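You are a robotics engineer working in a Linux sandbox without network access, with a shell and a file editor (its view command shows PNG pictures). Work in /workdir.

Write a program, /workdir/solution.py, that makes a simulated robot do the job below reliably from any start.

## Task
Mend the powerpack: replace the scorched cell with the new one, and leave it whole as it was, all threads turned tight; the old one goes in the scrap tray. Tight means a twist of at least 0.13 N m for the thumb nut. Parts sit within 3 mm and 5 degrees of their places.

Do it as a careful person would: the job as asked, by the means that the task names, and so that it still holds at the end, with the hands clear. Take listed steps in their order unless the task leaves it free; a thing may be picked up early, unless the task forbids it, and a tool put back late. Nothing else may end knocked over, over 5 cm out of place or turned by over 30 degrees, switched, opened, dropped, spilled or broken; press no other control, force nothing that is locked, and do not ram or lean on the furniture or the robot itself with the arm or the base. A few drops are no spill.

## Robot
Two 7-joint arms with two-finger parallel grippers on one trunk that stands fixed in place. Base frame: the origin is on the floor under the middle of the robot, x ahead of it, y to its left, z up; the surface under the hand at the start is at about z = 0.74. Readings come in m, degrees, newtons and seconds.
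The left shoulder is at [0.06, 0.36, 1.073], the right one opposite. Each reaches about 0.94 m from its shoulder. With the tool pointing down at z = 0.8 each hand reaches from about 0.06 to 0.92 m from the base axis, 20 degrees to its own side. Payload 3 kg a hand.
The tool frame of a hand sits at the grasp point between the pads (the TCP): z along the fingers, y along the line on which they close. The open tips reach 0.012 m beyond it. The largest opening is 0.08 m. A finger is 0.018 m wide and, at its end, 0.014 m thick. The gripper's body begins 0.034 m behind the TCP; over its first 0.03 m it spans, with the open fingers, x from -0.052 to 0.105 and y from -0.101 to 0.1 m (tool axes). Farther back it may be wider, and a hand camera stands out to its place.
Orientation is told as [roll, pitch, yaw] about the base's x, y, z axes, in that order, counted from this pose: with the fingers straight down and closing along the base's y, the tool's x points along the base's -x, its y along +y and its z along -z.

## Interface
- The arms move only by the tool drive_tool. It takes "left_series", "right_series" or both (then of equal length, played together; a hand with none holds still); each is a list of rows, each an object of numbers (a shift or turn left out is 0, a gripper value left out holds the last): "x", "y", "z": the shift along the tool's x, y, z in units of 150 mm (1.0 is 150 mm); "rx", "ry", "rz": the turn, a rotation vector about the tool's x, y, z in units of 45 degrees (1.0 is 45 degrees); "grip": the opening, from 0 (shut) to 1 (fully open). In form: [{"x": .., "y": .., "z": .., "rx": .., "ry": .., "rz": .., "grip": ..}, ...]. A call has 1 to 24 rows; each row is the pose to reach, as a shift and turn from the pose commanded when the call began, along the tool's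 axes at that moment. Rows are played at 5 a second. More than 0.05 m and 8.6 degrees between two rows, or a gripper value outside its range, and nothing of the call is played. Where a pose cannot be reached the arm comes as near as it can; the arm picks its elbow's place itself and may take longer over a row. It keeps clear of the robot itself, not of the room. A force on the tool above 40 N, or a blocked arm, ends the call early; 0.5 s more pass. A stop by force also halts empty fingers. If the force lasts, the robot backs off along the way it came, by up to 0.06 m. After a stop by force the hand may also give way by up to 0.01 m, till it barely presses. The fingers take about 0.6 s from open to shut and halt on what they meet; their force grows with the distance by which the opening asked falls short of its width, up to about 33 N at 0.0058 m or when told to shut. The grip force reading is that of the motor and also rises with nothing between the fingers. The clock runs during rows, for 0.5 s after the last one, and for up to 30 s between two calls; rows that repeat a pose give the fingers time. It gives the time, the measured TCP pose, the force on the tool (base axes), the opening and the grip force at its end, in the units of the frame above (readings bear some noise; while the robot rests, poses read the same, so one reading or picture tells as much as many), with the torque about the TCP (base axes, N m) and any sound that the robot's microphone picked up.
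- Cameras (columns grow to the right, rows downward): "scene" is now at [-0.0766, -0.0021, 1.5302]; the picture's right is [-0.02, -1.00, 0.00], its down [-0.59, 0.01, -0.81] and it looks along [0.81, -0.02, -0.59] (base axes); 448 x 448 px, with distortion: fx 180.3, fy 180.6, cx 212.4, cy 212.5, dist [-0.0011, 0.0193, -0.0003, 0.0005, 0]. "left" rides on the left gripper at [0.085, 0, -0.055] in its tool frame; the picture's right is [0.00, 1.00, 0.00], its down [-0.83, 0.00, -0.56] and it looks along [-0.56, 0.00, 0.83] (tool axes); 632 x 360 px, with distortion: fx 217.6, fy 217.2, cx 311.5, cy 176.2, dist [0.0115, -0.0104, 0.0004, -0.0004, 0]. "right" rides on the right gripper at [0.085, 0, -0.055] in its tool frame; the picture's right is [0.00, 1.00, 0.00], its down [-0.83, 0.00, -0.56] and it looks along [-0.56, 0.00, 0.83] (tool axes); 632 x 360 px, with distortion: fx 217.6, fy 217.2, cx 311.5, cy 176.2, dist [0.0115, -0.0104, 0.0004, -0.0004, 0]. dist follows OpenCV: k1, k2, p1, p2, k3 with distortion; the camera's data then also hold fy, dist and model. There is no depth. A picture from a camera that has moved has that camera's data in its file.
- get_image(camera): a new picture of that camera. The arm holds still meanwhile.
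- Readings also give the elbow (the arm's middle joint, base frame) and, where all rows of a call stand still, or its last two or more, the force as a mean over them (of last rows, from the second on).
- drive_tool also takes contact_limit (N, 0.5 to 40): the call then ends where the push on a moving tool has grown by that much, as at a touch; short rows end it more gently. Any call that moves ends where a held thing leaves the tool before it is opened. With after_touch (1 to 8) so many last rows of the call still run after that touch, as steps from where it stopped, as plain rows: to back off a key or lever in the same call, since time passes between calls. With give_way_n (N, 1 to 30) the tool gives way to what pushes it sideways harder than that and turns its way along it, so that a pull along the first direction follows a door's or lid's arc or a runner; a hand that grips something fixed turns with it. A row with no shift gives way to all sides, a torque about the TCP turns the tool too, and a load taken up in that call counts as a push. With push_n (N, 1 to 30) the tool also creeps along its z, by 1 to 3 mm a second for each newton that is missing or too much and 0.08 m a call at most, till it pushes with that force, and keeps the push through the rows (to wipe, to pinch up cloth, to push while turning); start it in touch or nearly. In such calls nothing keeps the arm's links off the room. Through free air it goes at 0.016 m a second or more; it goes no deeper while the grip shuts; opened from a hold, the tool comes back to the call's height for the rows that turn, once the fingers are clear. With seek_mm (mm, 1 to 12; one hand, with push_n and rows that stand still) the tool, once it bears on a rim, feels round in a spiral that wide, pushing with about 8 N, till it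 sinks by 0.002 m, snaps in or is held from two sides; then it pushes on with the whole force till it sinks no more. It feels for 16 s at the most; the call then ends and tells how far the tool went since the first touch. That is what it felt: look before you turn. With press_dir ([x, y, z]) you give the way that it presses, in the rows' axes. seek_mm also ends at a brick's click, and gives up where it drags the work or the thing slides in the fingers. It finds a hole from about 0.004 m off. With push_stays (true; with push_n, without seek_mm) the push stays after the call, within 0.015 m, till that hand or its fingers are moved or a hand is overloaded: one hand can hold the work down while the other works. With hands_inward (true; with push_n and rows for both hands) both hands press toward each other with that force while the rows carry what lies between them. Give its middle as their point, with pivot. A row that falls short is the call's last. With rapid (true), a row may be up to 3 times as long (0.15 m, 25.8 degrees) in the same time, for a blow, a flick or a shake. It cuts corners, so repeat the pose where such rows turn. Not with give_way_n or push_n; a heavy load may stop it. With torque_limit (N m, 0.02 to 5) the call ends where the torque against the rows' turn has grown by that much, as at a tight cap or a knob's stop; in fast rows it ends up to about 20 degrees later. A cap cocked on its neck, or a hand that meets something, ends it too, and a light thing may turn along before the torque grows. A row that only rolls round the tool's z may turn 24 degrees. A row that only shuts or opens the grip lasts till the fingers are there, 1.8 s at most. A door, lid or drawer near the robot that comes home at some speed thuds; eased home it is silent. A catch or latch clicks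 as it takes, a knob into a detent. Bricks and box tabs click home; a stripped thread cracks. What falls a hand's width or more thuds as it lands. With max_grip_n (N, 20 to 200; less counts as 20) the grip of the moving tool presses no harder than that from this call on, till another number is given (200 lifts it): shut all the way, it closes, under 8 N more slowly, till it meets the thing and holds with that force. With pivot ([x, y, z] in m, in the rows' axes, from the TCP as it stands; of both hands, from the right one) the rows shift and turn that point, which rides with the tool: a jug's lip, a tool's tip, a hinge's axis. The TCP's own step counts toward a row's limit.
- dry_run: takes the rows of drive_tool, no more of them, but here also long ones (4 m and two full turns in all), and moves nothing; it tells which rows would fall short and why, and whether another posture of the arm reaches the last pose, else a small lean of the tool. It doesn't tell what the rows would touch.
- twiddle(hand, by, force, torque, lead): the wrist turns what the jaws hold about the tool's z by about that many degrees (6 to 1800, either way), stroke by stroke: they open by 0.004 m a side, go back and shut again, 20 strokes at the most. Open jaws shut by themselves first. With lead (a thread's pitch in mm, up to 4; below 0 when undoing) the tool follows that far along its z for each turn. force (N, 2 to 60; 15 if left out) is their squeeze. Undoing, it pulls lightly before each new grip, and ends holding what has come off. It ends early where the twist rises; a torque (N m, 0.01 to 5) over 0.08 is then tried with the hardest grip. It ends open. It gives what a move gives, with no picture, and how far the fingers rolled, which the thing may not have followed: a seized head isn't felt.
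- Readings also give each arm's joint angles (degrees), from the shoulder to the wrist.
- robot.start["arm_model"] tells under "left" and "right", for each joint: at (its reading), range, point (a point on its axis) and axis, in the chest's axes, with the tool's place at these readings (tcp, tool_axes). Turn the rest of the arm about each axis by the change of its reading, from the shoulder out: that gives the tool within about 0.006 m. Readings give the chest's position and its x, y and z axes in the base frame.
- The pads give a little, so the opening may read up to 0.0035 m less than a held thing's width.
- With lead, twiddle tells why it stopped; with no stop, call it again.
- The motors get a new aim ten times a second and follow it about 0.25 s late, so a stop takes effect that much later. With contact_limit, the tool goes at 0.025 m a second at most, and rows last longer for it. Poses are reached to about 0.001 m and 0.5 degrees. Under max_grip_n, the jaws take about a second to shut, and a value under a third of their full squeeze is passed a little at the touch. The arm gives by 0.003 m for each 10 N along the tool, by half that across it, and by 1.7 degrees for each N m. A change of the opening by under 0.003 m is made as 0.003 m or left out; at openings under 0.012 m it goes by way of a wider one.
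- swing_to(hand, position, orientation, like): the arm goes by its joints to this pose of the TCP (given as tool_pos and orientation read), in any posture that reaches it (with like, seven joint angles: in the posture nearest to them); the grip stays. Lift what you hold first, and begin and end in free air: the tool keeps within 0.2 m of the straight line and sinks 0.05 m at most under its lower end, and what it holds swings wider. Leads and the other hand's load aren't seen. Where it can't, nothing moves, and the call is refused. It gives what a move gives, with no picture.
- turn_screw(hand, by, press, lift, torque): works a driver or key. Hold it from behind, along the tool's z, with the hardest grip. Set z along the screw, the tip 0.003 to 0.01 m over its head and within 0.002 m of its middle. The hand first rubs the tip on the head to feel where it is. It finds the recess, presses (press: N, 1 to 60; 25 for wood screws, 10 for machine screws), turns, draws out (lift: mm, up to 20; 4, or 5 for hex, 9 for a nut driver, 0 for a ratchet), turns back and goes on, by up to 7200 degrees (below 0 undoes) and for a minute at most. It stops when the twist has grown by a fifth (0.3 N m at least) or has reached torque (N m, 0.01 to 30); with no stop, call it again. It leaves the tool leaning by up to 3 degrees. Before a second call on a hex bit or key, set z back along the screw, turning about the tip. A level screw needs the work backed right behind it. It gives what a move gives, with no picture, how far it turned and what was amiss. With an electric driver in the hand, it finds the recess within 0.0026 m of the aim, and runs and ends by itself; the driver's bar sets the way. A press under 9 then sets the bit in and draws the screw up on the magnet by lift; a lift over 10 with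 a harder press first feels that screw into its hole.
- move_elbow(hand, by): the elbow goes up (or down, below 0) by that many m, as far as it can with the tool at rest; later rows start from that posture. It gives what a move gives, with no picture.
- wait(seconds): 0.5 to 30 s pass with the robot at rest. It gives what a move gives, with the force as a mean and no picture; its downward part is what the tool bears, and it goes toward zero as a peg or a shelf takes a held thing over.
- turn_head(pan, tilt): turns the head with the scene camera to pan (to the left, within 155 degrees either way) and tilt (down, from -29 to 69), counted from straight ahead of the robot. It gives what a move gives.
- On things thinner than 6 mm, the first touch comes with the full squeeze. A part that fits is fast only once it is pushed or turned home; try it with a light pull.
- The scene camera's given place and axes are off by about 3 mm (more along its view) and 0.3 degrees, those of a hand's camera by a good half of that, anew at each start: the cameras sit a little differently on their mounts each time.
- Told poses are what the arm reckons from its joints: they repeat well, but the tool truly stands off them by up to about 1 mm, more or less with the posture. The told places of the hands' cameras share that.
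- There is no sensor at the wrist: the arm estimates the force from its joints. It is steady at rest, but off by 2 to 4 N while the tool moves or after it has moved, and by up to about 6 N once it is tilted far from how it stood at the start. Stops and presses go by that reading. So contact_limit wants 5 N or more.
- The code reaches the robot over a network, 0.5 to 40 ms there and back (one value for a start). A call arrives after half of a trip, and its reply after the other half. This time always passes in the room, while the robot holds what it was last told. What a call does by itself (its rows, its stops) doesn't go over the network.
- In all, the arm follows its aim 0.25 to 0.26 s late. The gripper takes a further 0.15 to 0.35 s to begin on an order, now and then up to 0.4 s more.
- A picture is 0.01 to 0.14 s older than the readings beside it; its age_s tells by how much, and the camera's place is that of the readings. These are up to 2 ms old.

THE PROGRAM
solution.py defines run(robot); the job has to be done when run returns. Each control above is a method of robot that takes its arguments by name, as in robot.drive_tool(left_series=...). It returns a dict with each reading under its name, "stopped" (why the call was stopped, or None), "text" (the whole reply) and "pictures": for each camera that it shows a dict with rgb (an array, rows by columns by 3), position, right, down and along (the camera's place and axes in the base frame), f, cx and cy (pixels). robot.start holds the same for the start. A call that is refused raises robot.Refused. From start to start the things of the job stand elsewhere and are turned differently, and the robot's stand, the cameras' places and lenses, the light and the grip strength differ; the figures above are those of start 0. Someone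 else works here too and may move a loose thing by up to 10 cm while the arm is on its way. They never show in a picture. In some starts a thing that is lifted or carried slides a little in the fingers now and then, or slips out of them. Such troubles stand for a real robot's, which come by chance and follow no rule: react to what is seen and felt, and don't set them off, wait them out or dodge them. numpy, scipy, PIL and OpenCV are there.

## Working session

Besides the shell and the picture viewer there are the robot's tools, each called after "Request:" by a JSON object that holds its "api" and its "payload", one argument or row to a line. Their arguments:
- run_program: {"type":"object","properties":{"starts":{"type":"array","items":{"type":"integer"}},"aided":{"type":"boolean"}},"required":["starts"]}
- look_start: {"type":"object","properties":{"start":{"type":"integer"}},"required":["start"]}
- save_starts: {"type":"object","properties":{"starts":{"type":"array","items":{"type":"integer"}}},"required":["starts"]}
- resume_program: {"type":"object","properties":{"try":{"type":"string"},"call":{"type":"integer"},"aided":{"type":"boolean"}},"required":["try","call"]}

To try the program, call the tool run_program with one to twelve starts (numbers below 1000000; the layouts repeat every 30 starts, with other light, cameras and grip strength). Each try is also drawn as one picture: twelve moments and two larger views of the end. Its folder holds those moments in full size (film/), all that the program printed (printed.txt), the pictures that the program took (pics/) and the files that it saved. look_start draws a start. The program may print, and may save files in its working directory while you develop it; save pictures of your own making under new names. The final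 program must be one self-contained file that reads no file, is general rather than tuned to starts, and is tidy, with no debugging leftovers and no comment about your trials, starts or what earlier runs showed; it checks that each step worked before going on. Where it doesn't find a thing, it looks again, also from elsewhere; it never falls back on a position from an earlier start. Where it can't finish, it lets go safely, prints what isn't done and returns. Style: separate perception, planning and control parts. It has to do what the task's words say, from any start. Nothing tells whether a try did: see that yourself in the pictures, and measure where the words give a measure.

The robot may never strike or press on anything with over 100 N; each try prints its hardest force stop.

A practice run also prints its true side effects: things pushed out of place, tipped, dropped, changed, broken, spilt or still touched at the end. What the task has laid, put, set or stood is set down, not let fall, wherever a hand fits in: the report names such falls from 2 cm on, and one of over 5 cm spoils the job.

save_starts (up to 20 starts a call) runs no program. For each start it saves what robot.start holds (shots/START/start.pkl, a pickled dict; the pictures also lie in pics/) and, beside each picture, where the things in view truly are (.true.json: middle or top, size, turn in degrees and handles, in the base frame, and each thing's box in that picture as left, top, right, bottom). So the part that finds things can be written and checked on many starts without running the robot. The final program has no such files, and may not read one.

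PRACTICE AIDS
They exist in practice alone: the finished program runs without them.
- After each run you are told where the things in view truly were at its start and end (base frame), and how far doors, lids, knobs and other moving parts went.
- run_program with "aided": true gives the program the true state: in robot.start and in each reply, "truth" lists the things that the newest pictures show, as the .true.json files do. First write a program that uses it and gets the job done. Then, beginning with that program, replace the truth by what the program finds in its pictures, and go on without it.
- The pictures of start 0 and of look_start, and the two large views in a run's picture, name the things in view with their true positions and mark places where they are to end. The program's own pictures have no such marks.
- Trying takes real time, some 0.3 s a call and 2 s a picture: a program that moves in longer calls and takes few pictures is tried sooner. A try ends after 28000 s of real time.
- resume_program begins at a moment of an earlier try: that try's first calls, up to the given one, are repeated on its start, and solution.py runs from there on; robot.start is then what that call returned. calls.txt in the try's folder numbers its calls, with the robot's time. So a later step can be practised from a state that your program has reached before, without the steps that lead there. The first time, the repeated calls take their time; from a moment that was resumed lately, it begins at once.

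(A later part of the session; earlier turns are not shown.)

```bash
cd /workdir && sed -n 1001,1440p solution.py
```

```text
        def hindrance(pose):
            rays = top + np.linspace(0.1, 1.0, 19)[:, None, None] * (to_base(pose, View.EYE) - top) * ways
            return (round(self.overlap(heights, pose - at(z=0.01), FULL_OPENING), 3),
                    round(self._depth(heights, rays.reshape(-1, 3)), 2))

        yaws = [wanted[5]] + yaws_near(side, nearest_turn(wanted[5], WRISTS[side], 360))
        poses = [at(*wanted[:2], wanted[2] + up, yaw=yaw) for up in (0.0, 0.04, 0.08) for yaw in yaws if turns_to(side, yaw)]
        return min(poses, key=hindrance)

    def places(self, thing, near=None, radius=0.16, ruled_out=()):
        """The places at which to look for the thing; after a fall it can only be where nothing else stood."""
        wanted = (self.charted.ravel() | (not thing.strayed)) & (self.POINTS[:, 0] >= self.XS[self._edge()])
        if near is not None:
            wanted &= apart(self.POINTS, near) < radius
        for place in ruled_out:
            wanted &= apart(self.POINTS, place) > 0.015
        return self.POINTS[wanted]

    def admits(self, thing, pose):
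        """Whether the thing can be at this pose. Much looks like a fallen nut, so that has to be
        all on charted ground, and not where the other nut is."""
        if not (thing.strayed and isinstance(thing, Nut)):
            return True
        nuts = [other.middle for other in self.others(thing) if isinstance(other, Nut)]
        for pack in (other for other in self.others(thing) if isinstance(other, Pack)):
            nuts += [to_base(pack.pose, [end * STUD_X, 0.0, NUT_SEAT + NUT_HEIGHT / 2]) for end in pack.nuts]
        alone = all(np.linalg.norm(nut - thing.but(pose=pose).middle) > 0.014 for nut in nuts)
        return alone and self.charted[self._footprint(to_base(pose, thing.hull))].mean() > 0.7

    def others(self, thing):
        return [other for other in self.things if other is not thing and other.pose is not None and not other.lost]

    def _room(self, thing):
        """How far each place is from the nearest one that is not free for the thing."""
        free = self.bare & (self._known((thing,)) == 0)
        free[:self._edge()] = False
        return self.STEP * ndimage.distance_transform_edt(free)

    def lies_free(self, thing):
        return thing.floor < TABLE + 0.012 and self._room(thing)[self._footprint(to_base(thing.pose, thing.hull))].min() > 0.008

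    def parking(self, hand, near, turn):
        """A free place for the held thing from which it can be picked up again: near the given one,
        and best with nothing but the bare table on the way there. The margins around the thing and
        around the hand are as wide as the table allows."""
        thing, side = hand.held, hand.side
        room, ways = self._room(thing), attitudes(hand, turn)
        outline = np.concatenate([thing.hull, border(*np.ptp(thing.hull[:, :2], axis=0), 0.0)]) if thing.period else thing.hull
        for margin, hand_margin in self.MARGINS:
            heights = ndimage.maximum_filter(self.heights(), 1 + round(2 * hand_margin / self.STEP))
            points = self.POINTS[(room.ravel() > margin + thing.width / 2) & (self.POINTS[:, 0] > 0.33)][::3]
            points = points[reaches("right", points) & reaches(side, points)]
            for place in hand.tried:
                points = points[apart(points, place) > 0.03]
            routes = (points + share * (hand.aim[:3] - points) for share in np.linspace(0.1, 0.6, 6))
            crowding = sum(np.maximum(0.03 - room[tuple(self._cells(route).T)], 0.0) for route in routes)
            for point, way in product(points[np.argsort(apart(points, near) + crowding)], ways):
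                pose = way + at(*point[:2])
                if room[tuple(self._cells(to_base(pose, outline)).T)].min() > margin and can_take(side, hand.placing(pose)):
                    left = thing.but(pose=settled(thing, pose))
                    fallen = not thing.period and tilt(left.pose) > 45
                    next_grip = [standing_up(left, pose[5] + play) for play in (-12, 12) if fallen]
                    if all(can_take("right", grip) for grip in next_grip) and all(
                            self.overlap(heights, grip, thing.width + 2 * FINGER_ROOM) < 0.002
                            for grip in [hand.placing(pose), *next_grip]):
                        return pose
        return None

    def dragging(self, thing):
        """The side of the hand, its pose with the fingertips on top of the thing, and the shift
        that drags the thing toward the open table; None if no hand gets there."""
        heights, room = self.heights((thing,)), self._room(thing)
        ease = np.where(room > 0, np.minimum(room, 0.05), -0.1)
        covered = self.POINTS[self._footprint(to_base(thing.pose, thing.hull)).ravel()]
        shifts = sorted((at(*way) for way in ring(0.09, 0.0, count=24)), key=lambda way: -sum(
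            ease[tuple(self._cells(covered + share * way[:3]).T)].sum() for share in (0.2, 0.4, 0.7, 1.0)))
        top = to_base(thing.pose, thing.hull)[:, 2].max() + 0.012
        tall = ndimage.maximum_filter(heights * (heights > 0.028), 5)
        for shift, side, spot, pitch in product(shifts[:5], SHOULDERS, along(thing), LEANS):
            for pose in (leaning(at(*spot[:2], top, yaw=yaw), pitch) for yaw in yaws_near(side, WRISTS[side])):
                slipped_off = pose + at(z=TABLE + 0.012 - top)
                if can_take(side, pose) and can_take(side, pose + shift) and self.overlap(heights, pose, 0.0) < 0.002 and all(
                        self.overlap(tall, slipped_off + share * shift, 0.0) < 0.002 for share in np.linspace(0, 1, 8)):
                    return side, pose, shift
        return None, None, None


# ========================================================================= control


class Mishap(Exception):
    """A step went wrong in a way that another try may mend."""


class Hand:
    """One arm. `pose` is where it reads to be and `aim` where it is reckoned to be commanded.
    `held` is the thing in its fingers, `hold` that thing's pose in the frame of the hand, and `tried`
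    the places at which it has not got rid of it. The arm is `wrung` if its elbow has swung far round,
    where it is in the other arm's way."""

    TO_TOOL = np.array([-1.0, 1.0, -1.0])
    ROWS, SHIFT_UNIT, TURN_UNIT = 22, 0.15, 45.0
    TOUCH, PRESS = 6.0, 6.0
    AT_EASE = [-30.0, -25.0, 0.0, 145.0, 0.0, 60.0, -30.0]

    def __init__(self, robot, side):
        self.robot, self.side = robot, side
        self.mount, self.held, self.hold, self.tried = np.zeros(6), None, None, []
        self._read(robot.start)
        self.aim = self.pose.copy()

    def _read(self, reply):
        self.pose = at(*reply[self.side + "_tool_pos"], *reply[self.side + "_orientation"])
        self.gap, self.rolled = reply[self.side + "_finger_gap"], reply.get("fingers rolled", 0.0)
        way, joints = self.pose[:2] - SHOULDERS[self.side], reply[self.side + "_joint angles"]
        self.wrung = abs(joints[2]) > 75
        wound = np.degrees(np.arctan2(way[1], way[0])) - np.sign(WRISTS[self.side]) * joints[6]
        self.pose[5] = nearest_turn(self.pose[5], wound, 360)

    def _call(self, control, end=None, **arguments):
        """Runs a control of the robot that should lead to the pose `end`; gives the reason if it stopped."""
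        try:
            reply = control(**arguments)
        except self.robot.Refused as refusal:
            raise Mishap(f"the robot refused a move ({refusal})") from refusal
        self._read(reply)
        self.aim = self.pose.copy() if reply["stopped"] or end is None else end.copy()
        return reply["stopped"]

    def _drive(self, poses, opening=None, **options):
        grip = {} if opening is None else {"grip": float(min(opening / FULL_OPENING, 1.0))}
        rows = {self.side + "_series": [dict(self._row(pose), **grip) for pose in poses]}
        return self._call(self.robot.drive_tool, poses[-1], **rows, **options)

    def _row(self, pose):
        shift = to_own(self.aim, pose[:3]) * self.TO_TOOL / self.SHIFT_UNIT
        turn = Rotation.from_matrix(turned(*self.aim[3:]).T @ turned(*pose[3:])).as_rotvec(degrees=True)
        return dict(zip(("x", "y", "z", "rx", "ry", "rz"), map(float, (*shift, *(turn * self.TO_TOOL / self.TURN_UNIT)))))

    def _line(self, end, step, opening=None, **options):
        way = end - self.aim
        count = int(np.ceil(max(np.linalg.norm(way[:3]) / step, np.linalg.norm(way[3:]) / 7.5, 1e-6)))
        poses = [self.aim + way * k / count for k in range(1, count + 1)] + [end]
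        for first in range(0, len(poses), self.ROWS):
            stopped = self._drive(poses[first:first + self.ROWS], opening, **options)
            if stopped:
                self.check_fingers()
                return stopped
        return None

    def move(self, pose, opening=None, step=None):
        """Goes straight through free air."""
        stopped = self._line(pose, step or (0.025 if self.held else 0.04), opening)
        if stopped or np.linalg.norm(self.pose[:3] - pose[:3]) > 0.006:
            self.aim = self.pose.copy()
            raise Mishap(f"the {self.side} hand did not get to its place ({stopped or 'out of reach'})")
        self.aim += 0.3 * (self.pose - self.aim)

    def move_level(self, height, step=None):
        """Goes straight up or down to this height."""
        self.move(at(*self.aim[:2], height, *self.aim[3:]), step=step)

    def lowest(self, pose):
        """How far the hand and what it holds reach below the TCP."""
        points = hand_points(self.gap)
        if self.held:
            points = np.concatenate([points, to_base(self.hold, self.held.hull)])
        return pose[2] - to_base(pose, points)[:, 2].min()

    def rise(self, height=0.0):
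        height = max(height, CLEAR_HEIGHT + self.lowest(self.aim))
        if self.aim[2] < height - 0.002:
            self.move_level(height)

    def travel(self, pose, opening=None):
        """Goes up, across and down, and feels its way where things may stand; for a short way it does not go up."""
        pose = at(*pose[:5], nearest_turn(pose[5], WRISTS[self.side], 360))
        if apart(pose, self.aim) <= 0.012 and np.abs(pose[3:] - self.aim[3:]).max() <= 8:
            height = self.aim[2] if self.aim[2] > pose[2] + 0.025 else pose[2]
            self.move(at(*pose[:2], height, *pose[3:]), opening)
        else:
            height = max(pose[2], CLEAR_HEIGHT + self.lowest(pose))
            self.rise(height)
            self.move(at(*pose[:2], max(height, self.aim[2]), *pose[3:]), opening)
            if self.aim[2] > height + 0.001:
                self.move_level(height)
        if height > pose[2] + 0.001 and self.lower(pose[2], 0.005):
            raise Mishap(f"the {self.side} hand met something on the way down")

    def rest(self):
        """Goes high up and out of the way, and there brings the elbow back up; by the joints if the arm is wrung."""
        rest = RESTS[self.side]
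        try:
            self.travel(rest)
            self._call(self.robot.move_elbow, hand=self.side, by=0.4)
        except Mishap:
            if not self.wrung or self.pose[2] < CLEAR_HEIGHT + 0.08:
                raise
        if self.wrung:
            self._call(self.robot.swing_to, hand=self.side, position=rest[:3].tolist(), orientation=rest[3:].tolist(),
                       like=self.AT_EASE)

    def settle(self, pose):
        """Goes to the pose and makes up for what the arm falls short by."""
        for _ in range(3):
            self.travel(pose)
            if np.linalg.norm(self.pose[:3] - pose[:3]) < 0.0004:
                break
            self.aim[:3] = self.pose[:3]

    def reach(self, pose, opening):
        """Brings the open fingers down to this pose."""
        self.travel(pose + at(z=0.035), opening)
        self.settle(pose + at(z=0.02))
        if (self.lower(pose[2], 0.004) or 0.0) > pose[2] + 0.005:
            raise Mishap("the fingers met something on the way down")

    def lift(self, height):
        self.move_level(self.aim[2] + height, 0.006)

    def lower(self, height, step=0.002):
        """Goes straight down to the height or till it touches; gives the height of a touch, else None."""
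        for _ in range(4):
            before = self.pose[2]
            if not self._line(at(*self.aim[:2], height, *self.aim[3:]), step, contact_limit=self.TOUCH):
                return None
            if before - self.pose[2] < 0.0015:
                break
        return self.pose[2]

    def drag(self, shift):
        """Goes level by the shift while the fingertips press down on what they touch."""
        down = to_own(self.aim, self.aim[:3] - (0.0, 0.0, 1.0)) * self.TO_TOOL
        self._line(self.aim + shift, 0.005, push_n=self.PRESS, press_dir=down.tolist())
        self.aim = self.pose.copy()

    def set_opening(self, opening):
        self._drive([self.aim], opening)

    def holds(self):
        return abs(self.gap - span(self.held, at(*self.hold[:5], nearest_turn(0.0, self.hold[5], 90)))) < 0.0045

    def check_fingers(self):
        """Gives up the held thing as lost if the fingers have shut past it."""
        if self.held and not self.holds():
            thing = self.held
            thing.pose = at(*self.pose[:2], TABLE, yaw=self.pose[5] + self.hold[5])
            thing.lost = thing.strayed = True
            self.release()
            raise Mishap(f"the {thing.name} has left the fingers")

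    def pinch(self, width):
        """Shuts the fingers on a part of the pack that is this wide."""
        self.set_opening(0.0)
        if abs(self.gap - width) > 0.003:
            raise Mishap("the fingers did not get hold of the pack")

    def take(self, thing, pose):
        """Shuts the fingers on the thing, which is at this pose and lines up with them."""
        self.set_opening(0.0)
        yaw = nearest_turn(self.pose[5], pose[5], 90) if thing.period or 45 < tilt(pose) < 135 else self.pose[5]
        pose = at(*pose[:3], nearest_turn(0.0, pose[3], 180), pose[4], yaw)
        self.held, self.hold = thing, relative(at(*self.pose[:3], 0.0, *self.pose[4:]), pose)
        self.hold[1] -= to_base(self.hold, thing.hull)[:, 1].mean()
        if not self.holds():
            self.release()
            raise Mishap(f"the fingers did not get the {thing.name}")
        thing.pose = None

    def release(self):
        self.set_opening(opening_for(self.held, self.hold))
        self.held, self.hold, self.tried = None, None, []

    def placing(self, pose):
        """The hand's pose that puts the held thing at this pose."""
        return compose(pose, relative(self.hold, at()))

    def twiddle(self, angle, torque, squeeze=30):
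        """Turns the nut between the fingers by the angle at most (below 0: undoes it); gives why it stopped."""
        lead = float(np.sign(angle)) * THREAD_PITCH * 1000
        return self._call(self.robot.twiddle, hand=self.side, by=angle, force=squeeze, torque=torque, lead=lead) or ""

    def look(self):
        picture = self.robot.get_image(camera=self.side)["pictures"][self.side]
        return View(picture, self.pose, self.mount, self.gap)


# ========================================================================= the job


class Unfinished(Exception):
    """The job cannot go on."""


class Job:
    TRIES = 8
    SNUG, TIGHT, UNDOING = 0.12, 0.20, 0.21
    ALL_THE_WAY, STROKE, SLACK = 3600, 20, 0.0006
    FEELING = np.concatenate([np.zeros((1, 3)), ring(0.0015, 0.0, count=6), ring(0.003, 0.0, count=8)])

    def __init__(self, robot):
        self.right, self.left = Hand(robot, "right"), Hand(robot, "left")
        self.hand = self.right
        self.pack, self.tray = Pack("powerpack"), Tray("scrap tray")
        self.lid, self.frame = Lid("lid"), Frame("frame")
        self.new, self.old = Cell("new cell"), ScorchedCell("scorched cell")
        self.nuts = {end: Nut("thumb nut") for end in ENDS}
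        self.loose = [self.lid, self.frame, self.new, self.old, *self.nuts.values()]
        self.table = Table([self.pack, self.tray, *self.loose])
        self.home, self.lid_seat, self.frame_seat = None, at(z=LID_SEAT), at(z=FRAME_SEAT)
        self.surveyed = self.scrapped = self.swapped = self.checked = False
        self.screwed, self.snug, self.tight, self.crowding = set(), set(), set(), []

    # ---- the steps in their order

    def to_do(self):
        """The steps that are left, as (what is to be done, how it is done), from what was last seen."""
        pack, nut = self.pack, dict(zip(ENDS, ("the first thumb nut", "the second thumb nut")))
        opening = not self.swapped or (pack.lid and not pack.frame)
        cocked = [end for end in self.screwed if pack.nuts[end] > 0.003]
        askew = apart(studs(pack.pose), studs(self.home)).max() if self.snug else 0.0
        fallen = [thing for thing in self.loose if thing.strayed and not thing.lost and thing.pose is not None]
        steps = [
            *[(f"put the {thing.name} on a free place", partial(self.clear_away, thing), self.in_the_way(thing))
              for thing in self.table.easiest_first(fallen)],
            *[(f"find the {thing.name}", partial(self.find, thing), thing.lost) for thing in (self.tray, *self.loose)],
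            *[(f"take {nut[end]} off", partial(self.remove_nut, end), end in (pack.nuts if opening else cocked))
              for end in ENDS],
            ("take the lid off", self.remove_lid, opening and pack.lid),
            ("take the frame off", self.remove_frame, opening and pack.frame),
            ("put the scorched cell in the tray", self.scrap_old, not self.scrapped),
            ("put the new cell in", self.insert_new, not self.swapped),
            ("put the frame back", self.replace_frame, opening or not pack.frame),
            ("put the lid back", self.replace_lid, opening or not pack.lid),
            *[(f"screw {nut[end]} on", partial(self.replace_nut, end), end not in self.screwed) for end in ENDS],
            *[(f"turn {nut[end]} down", partial(self.snug_nut, end), end not in self.snug) for end in ENDS],
            ("set the pack straight", self.straighten, askew > 0.003),
            *[(f"tighten {nut[end]}", partial(self.tighten_nut, end), end not in self.tight) for end in ENDS],
            ("see that the scorched cell is still in the tray", self.check_tray, not self.checked),
        ]
        return [(what, step) for what, step, needed in steps if needed]

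    def work(self):
        """Looks, does the next step, and so on till none is left."""
        tries = Counter()
        while True:
            what = "see how the work stands"
            try:
                self.let_go()
                self.take_stock()
                if not self.to_do():
                    return
                what, step = self.to_do()[0]
                if tries[what] < self.TRIES:
                    step()
            except Mishap as mishap:
                print(f"While trying to {what}: {mishap}.")
            tries[what] += 1
            if tries[what] > self.TRIES:
                raise Unfinished(f"too many tries to {what}")

    def leave(self):
        """Sets down what is still held and takes the hands clear of the work."""
        for _ in range(3):
            try:
                self.let_go()
                self.right.rest()
                return
            except (Mishap, Unfinished) as trouble:
                print(f"While clearing the hands: {trouble}.")

    def in_the_way(self, thing):
        scrapped = thing is self.old and self.tray.pose is not None and self.tray.contains(thing, thing.pose)
        return thing in self.crowding or not (scrapped or self.table.lies_free(thing))

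    def clear_away(self, thing):
        self.pick_up(thing, at())
        self.crowding = []
        self.park()

    def remove_nut(self, end):
        """A nut that lies loose on its stud is first given its thread, or undoing it would drag the pack round."""
        hand = self.hand
        self.screwed.discard(end)
        self.snug.clear()
        self.reach_nut(end)
        if self.pack.nuts[end] > 0.003:
            hand.twiddle(180, self.SNUG)
        if "come off" not in self.turn_nut(end, -self.ALL_THE_WAY, self.UNDOING):
            raise Mishap("the nut does not come off")
        hand.take(self.nuts[end], hand.pose - at(z=Nut.hold_at))
        hand.lift(0.012)
        self.park()

    def remove_lid(self):
        self.take_off(self.lid, self.lid_seat)
        self.park()

    def remove_frame(self):
        self.take_off(self.frame, self.frame_seat)
        self.park()

    def scrap_old(self):
        scorched = [socket for socket, scorched in self.pack.cells.items() if scorched]
        if len(scorched) == 1 and self.old.pose is None:
            self.take_off(self.old, at(SOCKET_X[scorched[0]], 0.0, SOCKET_FLOOR))
        elif self.old.pose is not None and not scorched:
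            if self.old_in_tray():
                self.scrapped = True
                return
            self.pick(self.old)
        else:
            raise Mishap("the scorched cell cannot be told from the others")
        self.close_in(self.tray, lambda: at(*self.tray.pose[:2], 0.95, yaw=self.hand.aim[5]))
        floor = self.tray.pose + at(z=TRAY_FLOOR)
        hand_poses = [hand_over(self.old, floor, yaw) for yaw in yaws_near(self.hand.side, self.hand.aim[5])]
        self.set_down(at(*floor[:3], yaw=self.table.freest(hand_poses, self.old.width + FINGER_ROOM, (self.tray,))[5]))
        self.scrapped = self.old_in_tray()

    def old_in_tray(self):
        self.close_in(self.old, lambda: at(*self.old.pose[:2], 0.91, yaw=self.hand.aim[5]))
        self.close_in(self.tray, lambda: at(*self.tray.pose[:2], 0.91, yaw=self.hand.aim[5]))
        return self.tray.contains(self.old, self.old.pose)

    def check_tray(self):
        self.scrapped = self.checked = self.old_in_tray()

    def insert_new(self):
        empty = [x for socket, x in enumerate(SOCKET_X) if socket not in self.pack.cells]
        if len(empty) != 1:
            raise Mishap("the empty socket cannot be told from the others")
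        self.pick(self.new)
        self.seat(at(empty[0], 0.0, SOCKET_FLOOR), HOLDER_TOP + 0.006, 0.008)

    def replace_frame(self):
        """The frame may lie under the lid; if it clings to that again, the two go on together."""
        if self.frame.pose is not None:
            self.pick(self.frame, self.frame_seat)
            self.seat(self.frame_seat, STUD_TOP, 0.003)
            return
```

```bash
cd /workdir && sed -n 1441,1886p solution.py
```

```text
        self.pick(self.lid, self.lid_seat)
        if self.frame.pose is None:
            self.seat_lid()

    def replace_lid(self):
        self.pick(self.lid, self.lid_seat)
        self.seat_lid()

    def seat_lid(self):
        self.seat(self.lid_seat, STUD_TOP + (0.0 if self.pack.frame else FRAME_HEIGHT), 0.003)
        self.pack.frame = frame_shows(self.look_from(compose(self.pack.pose, at(0.0, 0.12, 0.14, yaw=-90))), self.pack.pose)
        if not self.pack.frame:
            self.frame.strayed = True
            self.search(self.frame)

    def replace_nut(self, end):
        """The lid rocks on the cells, so the first nut stays just short of it till the second is on."""
        if end in self.pack.nuts:
            self.reach_nut(end)
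        else:
            self.pick(self.nuts[end])
            self.seat(at(end * STUD_X, 0.0, NUT_SEAT + THREAD_LENGTH), STUD_TOP, 0.002)
            self.hand.move_level(TABLE + NUT_SEAT + THREAD_LENGTH + Nut.hold_at)
        if -end in self.screwed:
            self.run_down(end)
        else:
            rise = min(self.pack.nuts.get(end, THREAD_LENGTH), THREAD_LENGTH)
            self.turn_nut(end, 360 * max(rise - self.SLACK, 0.0) / THREAD_PITCH, self.SNUG)
        self.screwed.add(end)

    def snug_nut(self, end):
        self.reach_nut(end)
        self.run_down(end)

    def run_down(self, end):
        if "torque" not in self.turn_nut(end, self.ALL_THE_WAY, self.SNUG):
            raise Mishap("the nut does not come down on the lid")
        self.snug.add(end)

    def tighten_nut(self, end):
        """The hand on the nut's side turns it in short strokes till it twice withstands the twist.
        The other hand leans out of its way and holds the pack, which would turn along."""
        turner, holder = (self.right, self.left)[::-end]
        on_nut = compose(at_stud(self.pack.pose, end), at(z=NUT_SEAT + Nut.hold_at, yaw=self.STROKE / 2))
        on_lid = leaning(compose(at_stud(self.pack.pose, -end), at(-0.005, z=LID_SEAT + Lid.hold_at)), -25)
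        grips = {turner: (on_nut, Nut.width + 0.01), holder: (on_lid, Lid.width + FINGER_ROOM)}
        try:
            for hand in (self.right, self.left):
                hand.reach(*grips[hand])
            holder.pinch(Lid.width)
            start, stops = turner.aim.copy(), 0
            for _ in range(12):
                turner.move(start)
                stops += "torque" in turner.twiddle(self.STROKE, self.TIGHT, squeeze=60)
                if stops == 2:
                    self.tight.add(end)
                    return
            raise Mishap("the nut still turns")
        finally:
            for hand in (turner, holder):
                hand.set_opening(grips[hand][1])
            self.left.rest()

    def straighten(self):
        """Lifts the closed pack a little by its lid and sets it where it stood before the nuts were turned."""
        hand, grip = self.hand, at(z=LID_SEAT + Lid.hold_at)
        hand.reach(compose(self.pack.pose, grip), Lid.width + FINGER_ROOM)
        try:
            hand.pinch(Lid.width)
            hand.lift(0.005)
            hand.move(compose(self.home, grip) + at(z=0.005), step=0.005)
        finally:
            hand.lower(TABLE + grip[2] - 0.002)
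            hand.set_opening(Lid.width + FINGER_ROOM)

    # ---- looking

    def take_stock(self):
        """Looks what is on the pack, and finds what has left it and is not known to be elsewhere."""
        if not self.surveyed:
            self.survey()
        self.inspect()
        pack = self.pack
        self.screwed &= set(pack.nuts)
        self.snug &= self.screwed
        self.tight &= self.snug
        if not pack.lid and not pack.frame:
            self.swapped = len(pack.cells) == len(SOCKET_X) and not any(pack.cells.values())
        self.account_for(self.lid, pack.lid)
        self.account_for(self.frame, pack.frame or (self.frame.pose is None and (pack.lid or self.lid_is_raised())))
        self.account_for(self.old, any(pack.cells.values()) or (not self.swapped and (pack.lid or pack.frame)))
        self.account_for(self.new, self.swapped)
        self.account_for(self.tray, False)
        for end in ENDS:
            self.account_for(self.nuts[end], end in pack.nuts)

    def lid_is_raised(self):
        """Whether the lid lies as high as it does on the frame."""
        return not self.lid.lost and tilt(self.lid.pose) < 5 and abs(self.lid.pose[2] - TABLE - FRAME_HEIGHT) < 0.003

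    def account_for(self, thing, stowed):
        """Looks for the thing unless it is stowed on the pack or under the lid, or its place is known."""
        if stowed:
            thing.pose, thing.lost = None, False
        elif thing.pose is None or thing.lost:
            untouched = thing is self.tray or (thing is self.new and thing.pose is None)
            thing.strayed = thing.strayed or not untouched
            self.search(thing)

    def survey(self):
        """Looks over the table, and on from further viewpoints till the pack is surely found."""
        self.left.rest()
        views = [self.look_from(viewpoint) for viewpoint in VIEWPOINTS[:4]]
        for tried in chain([views], ([self.look_from(viewpoint)] for viewpoint in VIEWPOINTS[4:])):
            if self.best_sight(self.pack, tried) and self.calibrate():
                break
        else:
            raise Mishap("the powerpack is not to be seen")
        for thing in (self.tray, self.new):
            self.best_sight(thing, views)
        self.surveyed = True

    def best_sight(self, thing, views):
        """Takes the thing's pose from the view that shows it best; tells whether any does."""
        sights = chain(*(detect(view, thing, self.table.places(thing), self.table.others(thing)) for view in views))
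        _, thing.pose = max(sights, key=lambda sight: sight[0], default=(0.0, None))
        return thing.pose is not None

    def calibrate(self):
        """Finds how the camera sits on the hand, from views of the pack from three sides; tells whether they agree."""
        self.pack.pose[5] = nearest_turn(self.pack.pose[5], 90, 180)
        views = [self.look_from(compose(self.pack.pose, pose)) for pose in (
            at(0.0, 0.02, 0.23, yaw=90), at(0.0, 0.045, 0.16, yaw=90), at(0.01, 0.0, 0.185), at(0.0, -0.045, 0.16, yaw=-90))]
        fit = Fit(views, self.pack.shape, self.pack.pose, mount_free=(0.002,) * 3 + (0.2,) * 3)
        if fit.support < 0.6:
            return False
        self.pack.pose = self.home = fit.pose
        self.hand.mount += fit.mount_change
        self.lid_seat = relative(fit.pose, lettered_way(views[-1], compose(fit.pose, at(z=LID_SEAT))))
        return True

    def inspect(self):
        """Looks where the pack is and what is on it. Turning a nut leaves that nut nearly in its place;
        if both have left theirs, someone has moved the pack, and it is at home where it now stands."""
        former = self.pack.pose, self.home
        view = self.close_in(self.pack, lambda: compose(self.pack.pose, at(0.0, -0.01, 0.18, yaw=-90)))
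        vars(self.pack).update(vars(read_pack(view, self.pack)))
        if min(apart(studs(self.pack.pose), studs(pose)).min() for pose in former) > 0.015:
            self.home = self.pack.pose

    def look(self):
        hand, view = self.hand, self.hand.look()
        if hand.held:
            view = view.without(to_base(hand.pose, to_base(hand.hold, hand.held.hull)))
        self.table.note(view)
        return view

    def look_from(self, pose):
        self.hand.travel(pose, None if self.hand.held else FULL_OPENING)
        return self.look()

    def look_beside(self, pose, toward):
        """Looks down past the held thing at this pose, from its side toward the given place."""
        hand = self.hand
        yaw = pose[5] if turns_to(hand.side, pose[5]) else pose[5] + 180
        aside = 0.13 if hand.held.period else 0.09
        sides = [compose(at(*pose[:2], TABLE, yaw=yaw), at(0.0, aside * side, 0.15 + hand.lowest(at()))) for side in ENDS]
        return self.look_from(min(sides, key=lambda side: (not reaches(hand.side, side), apart(side, toward))))

    def close_by(self, thing, yaw):
        """The hand's pose for a close look at the thing."""
        wanted = at(*thing.middle[:2], thing.middle[2] + thing.look_at, yaw=yaw)
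        return self.table.vantage(thing, self.hand.side, wanted)

    def sight(self, thing, view, near=None, ruled_out=()):
        """Takes the thing's pose from the view; tells whether that shows it."""
        areas = (self.table.places(thing, near, radius, ruled_out) for radius in (0.03, 0.16)[near is None:])
        poses = (pose for places in areas for _, pose in detect(view, thing, places, self.table.others(thing)))
        pose = next((pose for pose in poses if self.table.admits(thing, pose)), None)
        if pose is None:
            return False
        if not thing.period and self.tray.pose is not None and self.tray.contains(thing, pose):
            eye = view.placed()[0]
            pose[:3] += (eye - pose[:3]) * TRAY_FLOOR / (eye[2] - pose[2])
        if thing.period and thing.pose is not None and not pose[3:5].any():
            pose[5] = nearest_turn(pose[5], thing.pose[5], thing.period)
        thing.pose, thing.lost = pose, False
        return True

    def search(self, thing):
        """Looks for the thing from one viewpoint after the other, the nearest to its last place first;
        tells whether it was found. What may be the pack or a fallen thing has to bear a close look."""
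        former, viewpoints, ruled_out = thing.pose, VIEWPOINTS, []
        last = self.pack.pose if former is None else former
        if last is not None:
            close = [at(*last[:2], 0.96, yaw=yaw) for yaw in (90, 0, 180) if thing.strayed and reaches("right", last)]
            viewpoints = close + sorted(VIEWPOINTS, key=lambda pose: apart(to_base(pose, [0.03, 0.0, 0.0]), last))
        thing.lost = True
        for viewpoint in viewpoints:
            view = self.look_from(viewpoint)
            while len(ruled_out) < 8 and self.sight(thing, view, ruled_out=ruled_out):
                seen = thing.middle
                if not (thing.strayed or thing is self.pack) or self.bears_close_look(thing):
                    return True
                ruled_out.append(seen)
                thing.pose, thing.lost = former, True
        return False

    def bears_close_look(self, thing):
        seen = thing.middle
        side = next((side for side in SHOULDERS if reaches(side, seen)), None)
        if side is None:
            return False
        self.use(side)
        there = any(self.sight(thing, self.look_from(self.close_by(thing, yaw)), seen) for yaw in (WRISTS[side], 0))
        self.use("right")
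        return there

    def find(self, thing):
        if not self.search(thing):
            raise Unfinished(f"the {thing.name} is not to be seen")

    def close_in(self, thing, viewpoint):
        """Looks at the thing from the viewpoint for its pose, till it is seen where it was expected;
        from higher up if it does not show from there although it has not moved."""
        higher = 0.0
        for _ in range(5):
            expected, view = thing.but(), self.look_from(viewpoint() + at(z=higher))
            if self.sight(thing, view, expected.middle):
                if apart(thing.middle, expected.middle) < 0.012 and abs(tilt(thing.pose) - tilt(expected.pose)) < 45:
                    return view
                continue
            thing.strayed = thing in self.loose
            if self.hand is self.left or not self.search(thing):
                break
            higher += 0.025 * (apart(thing.middle, expected.middle) < 0.012)
        thing.lost = True
        raise Mishap(f"the {thing.name} is not seen in one place")

    def check_hold(self):
        """Looks how the held thing sits in the fingers."""
        hand = self.hand
        hand.check_fingers()
        if tilt(hand.hold) < LEAN / 2:
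            hand.hold = read_hold(hand.look(), hand.held, hand.hold)

    # ---- handling

    def take_off(self, thing, seat):
        """Lifts the thing from its seat on the pack."""
        pose = compose(self.pack.pose, seat)
        self.hand.reach(hand_over(thing, pose, self.pack.pose[5]), thing.width + FINGER_ROOM)
        self.hand.take(thing, pose)
        self.hand.lift(0.04)

    def pick(self, thing, seat=None):
        """Picks the thing up with the right hand straight over it. Where that cannot be done, it is
        first brought to a free place, and stood up, turned over or turned round."""
        for _ in range(8):
            self.pick_up(thing, seat)
            hold = self.hand.hold
            central = abs(hold[0]) < 0.01
            wrong_way = thing.period and tilt(hold) < 90 and abs(nearest_turn(hold[5] - seat[5], 0, 360)) > 90
            if self.hand is self.right and central and tilt(hold) < LEAN / 2 and not wrong_way:
                return
            if thing.period and central and tilt(hold) > 180 - LEAN / 2:
                self.hand_across()
            self.park(turn=wrong_way)
            self.let_go()
        raise Mishap(f"the {thing.name} does not come to lie as it is needed")

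    def use(self, side):
        """Works on with this hand; the other one goes out of its way."""
        if side != self.hand.side:
            self.hand.rest()
            self.hand = self.left if side == "left" else self.right

    def pick_up(self, thing, seat):
        """Picks the thing up with the hand that gets at it best.
        One that has fallen where it cannot be gripped is dragged out for the next try."""

        def grip(sides):
            side, pose = self.table.grip(thing, sides, seat)
            if side is None:
                self.drag_out(thing)
                raise Mishap(f"the {thing.name} lay where the fingers could not grip it")
            return side, pose

        def viewpoint():
            pose = grip([hand.side])[1]
            return self.table.vantage(thing, hand.side, at(*thing.middle[:2], pose[2] + thing.look_at - 0.02, yaw=pose[5]))

        self.use(grip(SHOULDERS)[0])
        hand = self.hand
        view = self.close_in(thing, viewpoint)
        if thing is self.lid and tilt(thing.pose) < 45:
            thing.pose = lettered_way(view, thing.pose)
        pose, hand_pose = thing.pose, grip([hand.side])[1]
        try:
            hand.reach(hand_pose, opening_for(thing, relative(hand_pose, pose)))
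            hand.take(thing, pose)
        except Mishap:
            if thing.strayed:
                self.drag_out(thing)
            raise
        hand.lift(0.012)
        if thing is self.lid and self.frame.pose is None and not self.pack.frame:
            self.look_for_frame(at(*pose[:2], TABLE, yaw=pose[5]))

    def look_for_frame(self, place):
        """Looks whether the frame has stayed at the place from which the lid was lifted."""
        sureness, pose = recognise(self.look_beside(place, self.pack.pose), self.frame, place)
        if sureness >= SURE:
            self.frame.pose = pose

    def drag_out(self, thing):
        """Presses the shut fingers on the thing and draws it a little way toward the open table.
        If they find no room for that, the loose things around are looked at anew and cleared away."""
        side, pose, shift = self.table.dragging(thing)
        self.crowding = [other for other in self.table.others(thing)
                         if side is None and other in self.loose and apart(other.middle, thing.middle) < 0.11]
        for doubtful in (thing, *self.crowding):
            doubtful.lost = doubtful.strayed = True
        if side is None or thing.floor > TABLE + 0.02:
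            return
        self.use(side)
        self.hand.travel(pose + at(z=0.02), 0.0)
        if self.hand.lower(TABLE + 0.018, 0.003):
            self.hand.drag(shift)
            thing.pose = thing.pose + shift
        self.hand.lift(0.02)

    def hand_across(self):
        """Passes the held thing to the other hand, which grips it from the far side and so has it turned over."""
        giver, thing = self.hand, self.hand.held
        taker = self.left if giver is self.right else self.right
        giver.travel(MEETING + at(yaw=WRISTS[giver.side]))
        pose = compose(giver.pose, giver.hold)
        lower_end = to_base(pose, [0.0, 0.0, thing.hold_at - 0.002]) - (0.0, 0.0, 0.035)
        hand_pose = at(*lower_end, pitch=MEETING[4], yaw=WRISTS[taker.side])
        taker.travel(compose(hand_pose, at(z=0.06)), thing.width + FINGER_ROOM)
        try:
            taker.move(hand_pose, step=0.01)
            giver.check_fingers()
            taker.take(thing, pose)
            giver.release()
            self.hand = taker
        finally:
            idle = giver if self.hand is taker else taker
            idle.move(compose(idle.aim, at(z=0.06)), step=0.01)
            idle.rest()
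        taker.travel(at(*MEETING[:2], MEETING[2] - 0.05, pitch=LEAN, yaw=WRISTS[taker.side]))

    def park(self, turn=False):
        """Sets the held thing down on a free place by the pack; with `turn`, a quarter turn further."""
        hand, thing = self.hand, self.hand.held
        hand.rise()
        view = self.look()
        for _ in range(12):
            place = self.table.parking(hand, self.pack.pose - at(x=0.14), turn)
            if place is None:
                break
            if self.table.still_free(view, thing, place):
                hand.tried.append(place)
                self.set_down(place)
                self.close_in(thing, partial(self.close_by, thing, hand.aim[5]))
                thing.strayed = tilt(thing.pose) > 5
                return
        raise Unfinished(f"there is no free place for the {thing.name}")

    def set_down(self, pose):
        hand, thing = self.hand, self.hand.held
        hand.travel(hand.placing(pose) + at(z=0.04))
        self.check_hold()
        hand_pose = hand.placing(pose)
        hand.travel(hand_pose + at(z=0.02))
        over = (hand.lower(hand_pose[2] - 0.008) or hand_pose[2]) - hand_pose[2]
        if over > 0.014:
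            raise Mishap(f"something is in the way of the {thing.name}")
        hand.release()
        on_frame = thing is self.lid and self.frame.pose is None and abs(over - FRAME_HEIGHT) < 0.003
        thing.pose = settled(thing, pose) + at(z=FRAME_HEIGHT * on_frame)
        hand.lift(0.03)

    def seat(self, place, entry, tolerance):
        """Puts the held thing into its place on the pack; it begins to go in at the height `entry`."""
        hand, thing, pack = self.hand, self.hand.held, self.pack
        sureness, pose = recognise(self.look_beside(pack.pose, hand.pose), pack, pack.pose, (4, 3, 2))
        if sureness < SURE or apart(pose, pack.pose) > 0.003:
            raise Mishap("the pack is no longer where it was")
        hand.travel(hand.placing(compose(pack.pose, place)) + at(z=CLEAR_HEIGHT - TABLE - place[2]))
        for offset in self.FEELING:
            self.check_hold()
            hand_pose = hand.placing(compose(pack.pose, place + at(*offset)))
            hand.settle(hand_pose + at(z=entry + 0.004 - place[2]))
            touch = hand.lower(hand_pose[2] - 0.007)
            if touch is not None and touch < hand_pose[2] + tolerance:
                hand.release()
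                return
            hand.move_level(hand_pose[2] + entry + 0.004 - place[2], 0.006)
        raise Mishap(f"the {thing.name} does not go into its place")

    def reach_nut(self, end):
        rise = self.pack.nuts[end] if self.pack.nuts[end] > 0.002 else 0.0
        seat = compose(self.pack.pose, at(end * STUD_X, 0.0, NUT_SEAT + min(rise, THREAD_LENGTH)))
        self.hand.reach(hand_over(Nut, seat, 90), Nut.width + 0.01)

    def turn_nut(self, end, angle, torque):
        """Turns the nut between the fingers by the angle at most; gives the reason if that stopped.
        After each round the nut is drawn back to where it was at first, since turning drags the pack."""
        hand, stopped = self.hand, ""
        anchor = to_base(self.home, [end * STUD_X, 0.0, 0.0])
        for _ in range(5):
            if stopped or abs(angle) < 45 or hand.pose[2] < TABLE + NUT_SEAT + Nut.hold_at - 0.003:
                break
            stopped = hand.twiddle(float(np.clip(angle, -1080, 1080)), torque)
            angle -= hand.rolled
            if "come off" not in stopped and 0.0015 < apart(hand.pose, anchor) < 0.04:
                hand.pinch(Nut.width)
                hand.move(at(*anchor[:2], hand.aim[2], yaw=hand.aim[5]), step=0.002)
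        return stopped

    def let_go(self):
        """Sets down what the hand still holds and leaves it open and clear."""
        hand = self.hand
        hand.check_fingers()
        if hand.held:
            self.park()
        elif hand.gap < 0.028:
            hand.set_opening(0.032)
        hand.rise()
        self.use("right")
        if self.right.wrung:
            self.right.rest()


def run(robot):
    job = Job(robot)
    try:
        job.work()
    except Unfinished as reason:
        print(f"Stopped: {reason}.")
    finally:
        job.leave()
    undone = [what for what, _ in job.to_do()]
    print("Not done: " + "; ".join(undone) + "." if undone else "The powerpack is mended.")
```

```bash
cd /workdir && cp solution.py old/solution_058.py && rm -rf old/src15 && cp -r src old/src15 && md5sum solution.py
```

```text
812f57ae800b12f4f925a581458ccd32  solution.py
```

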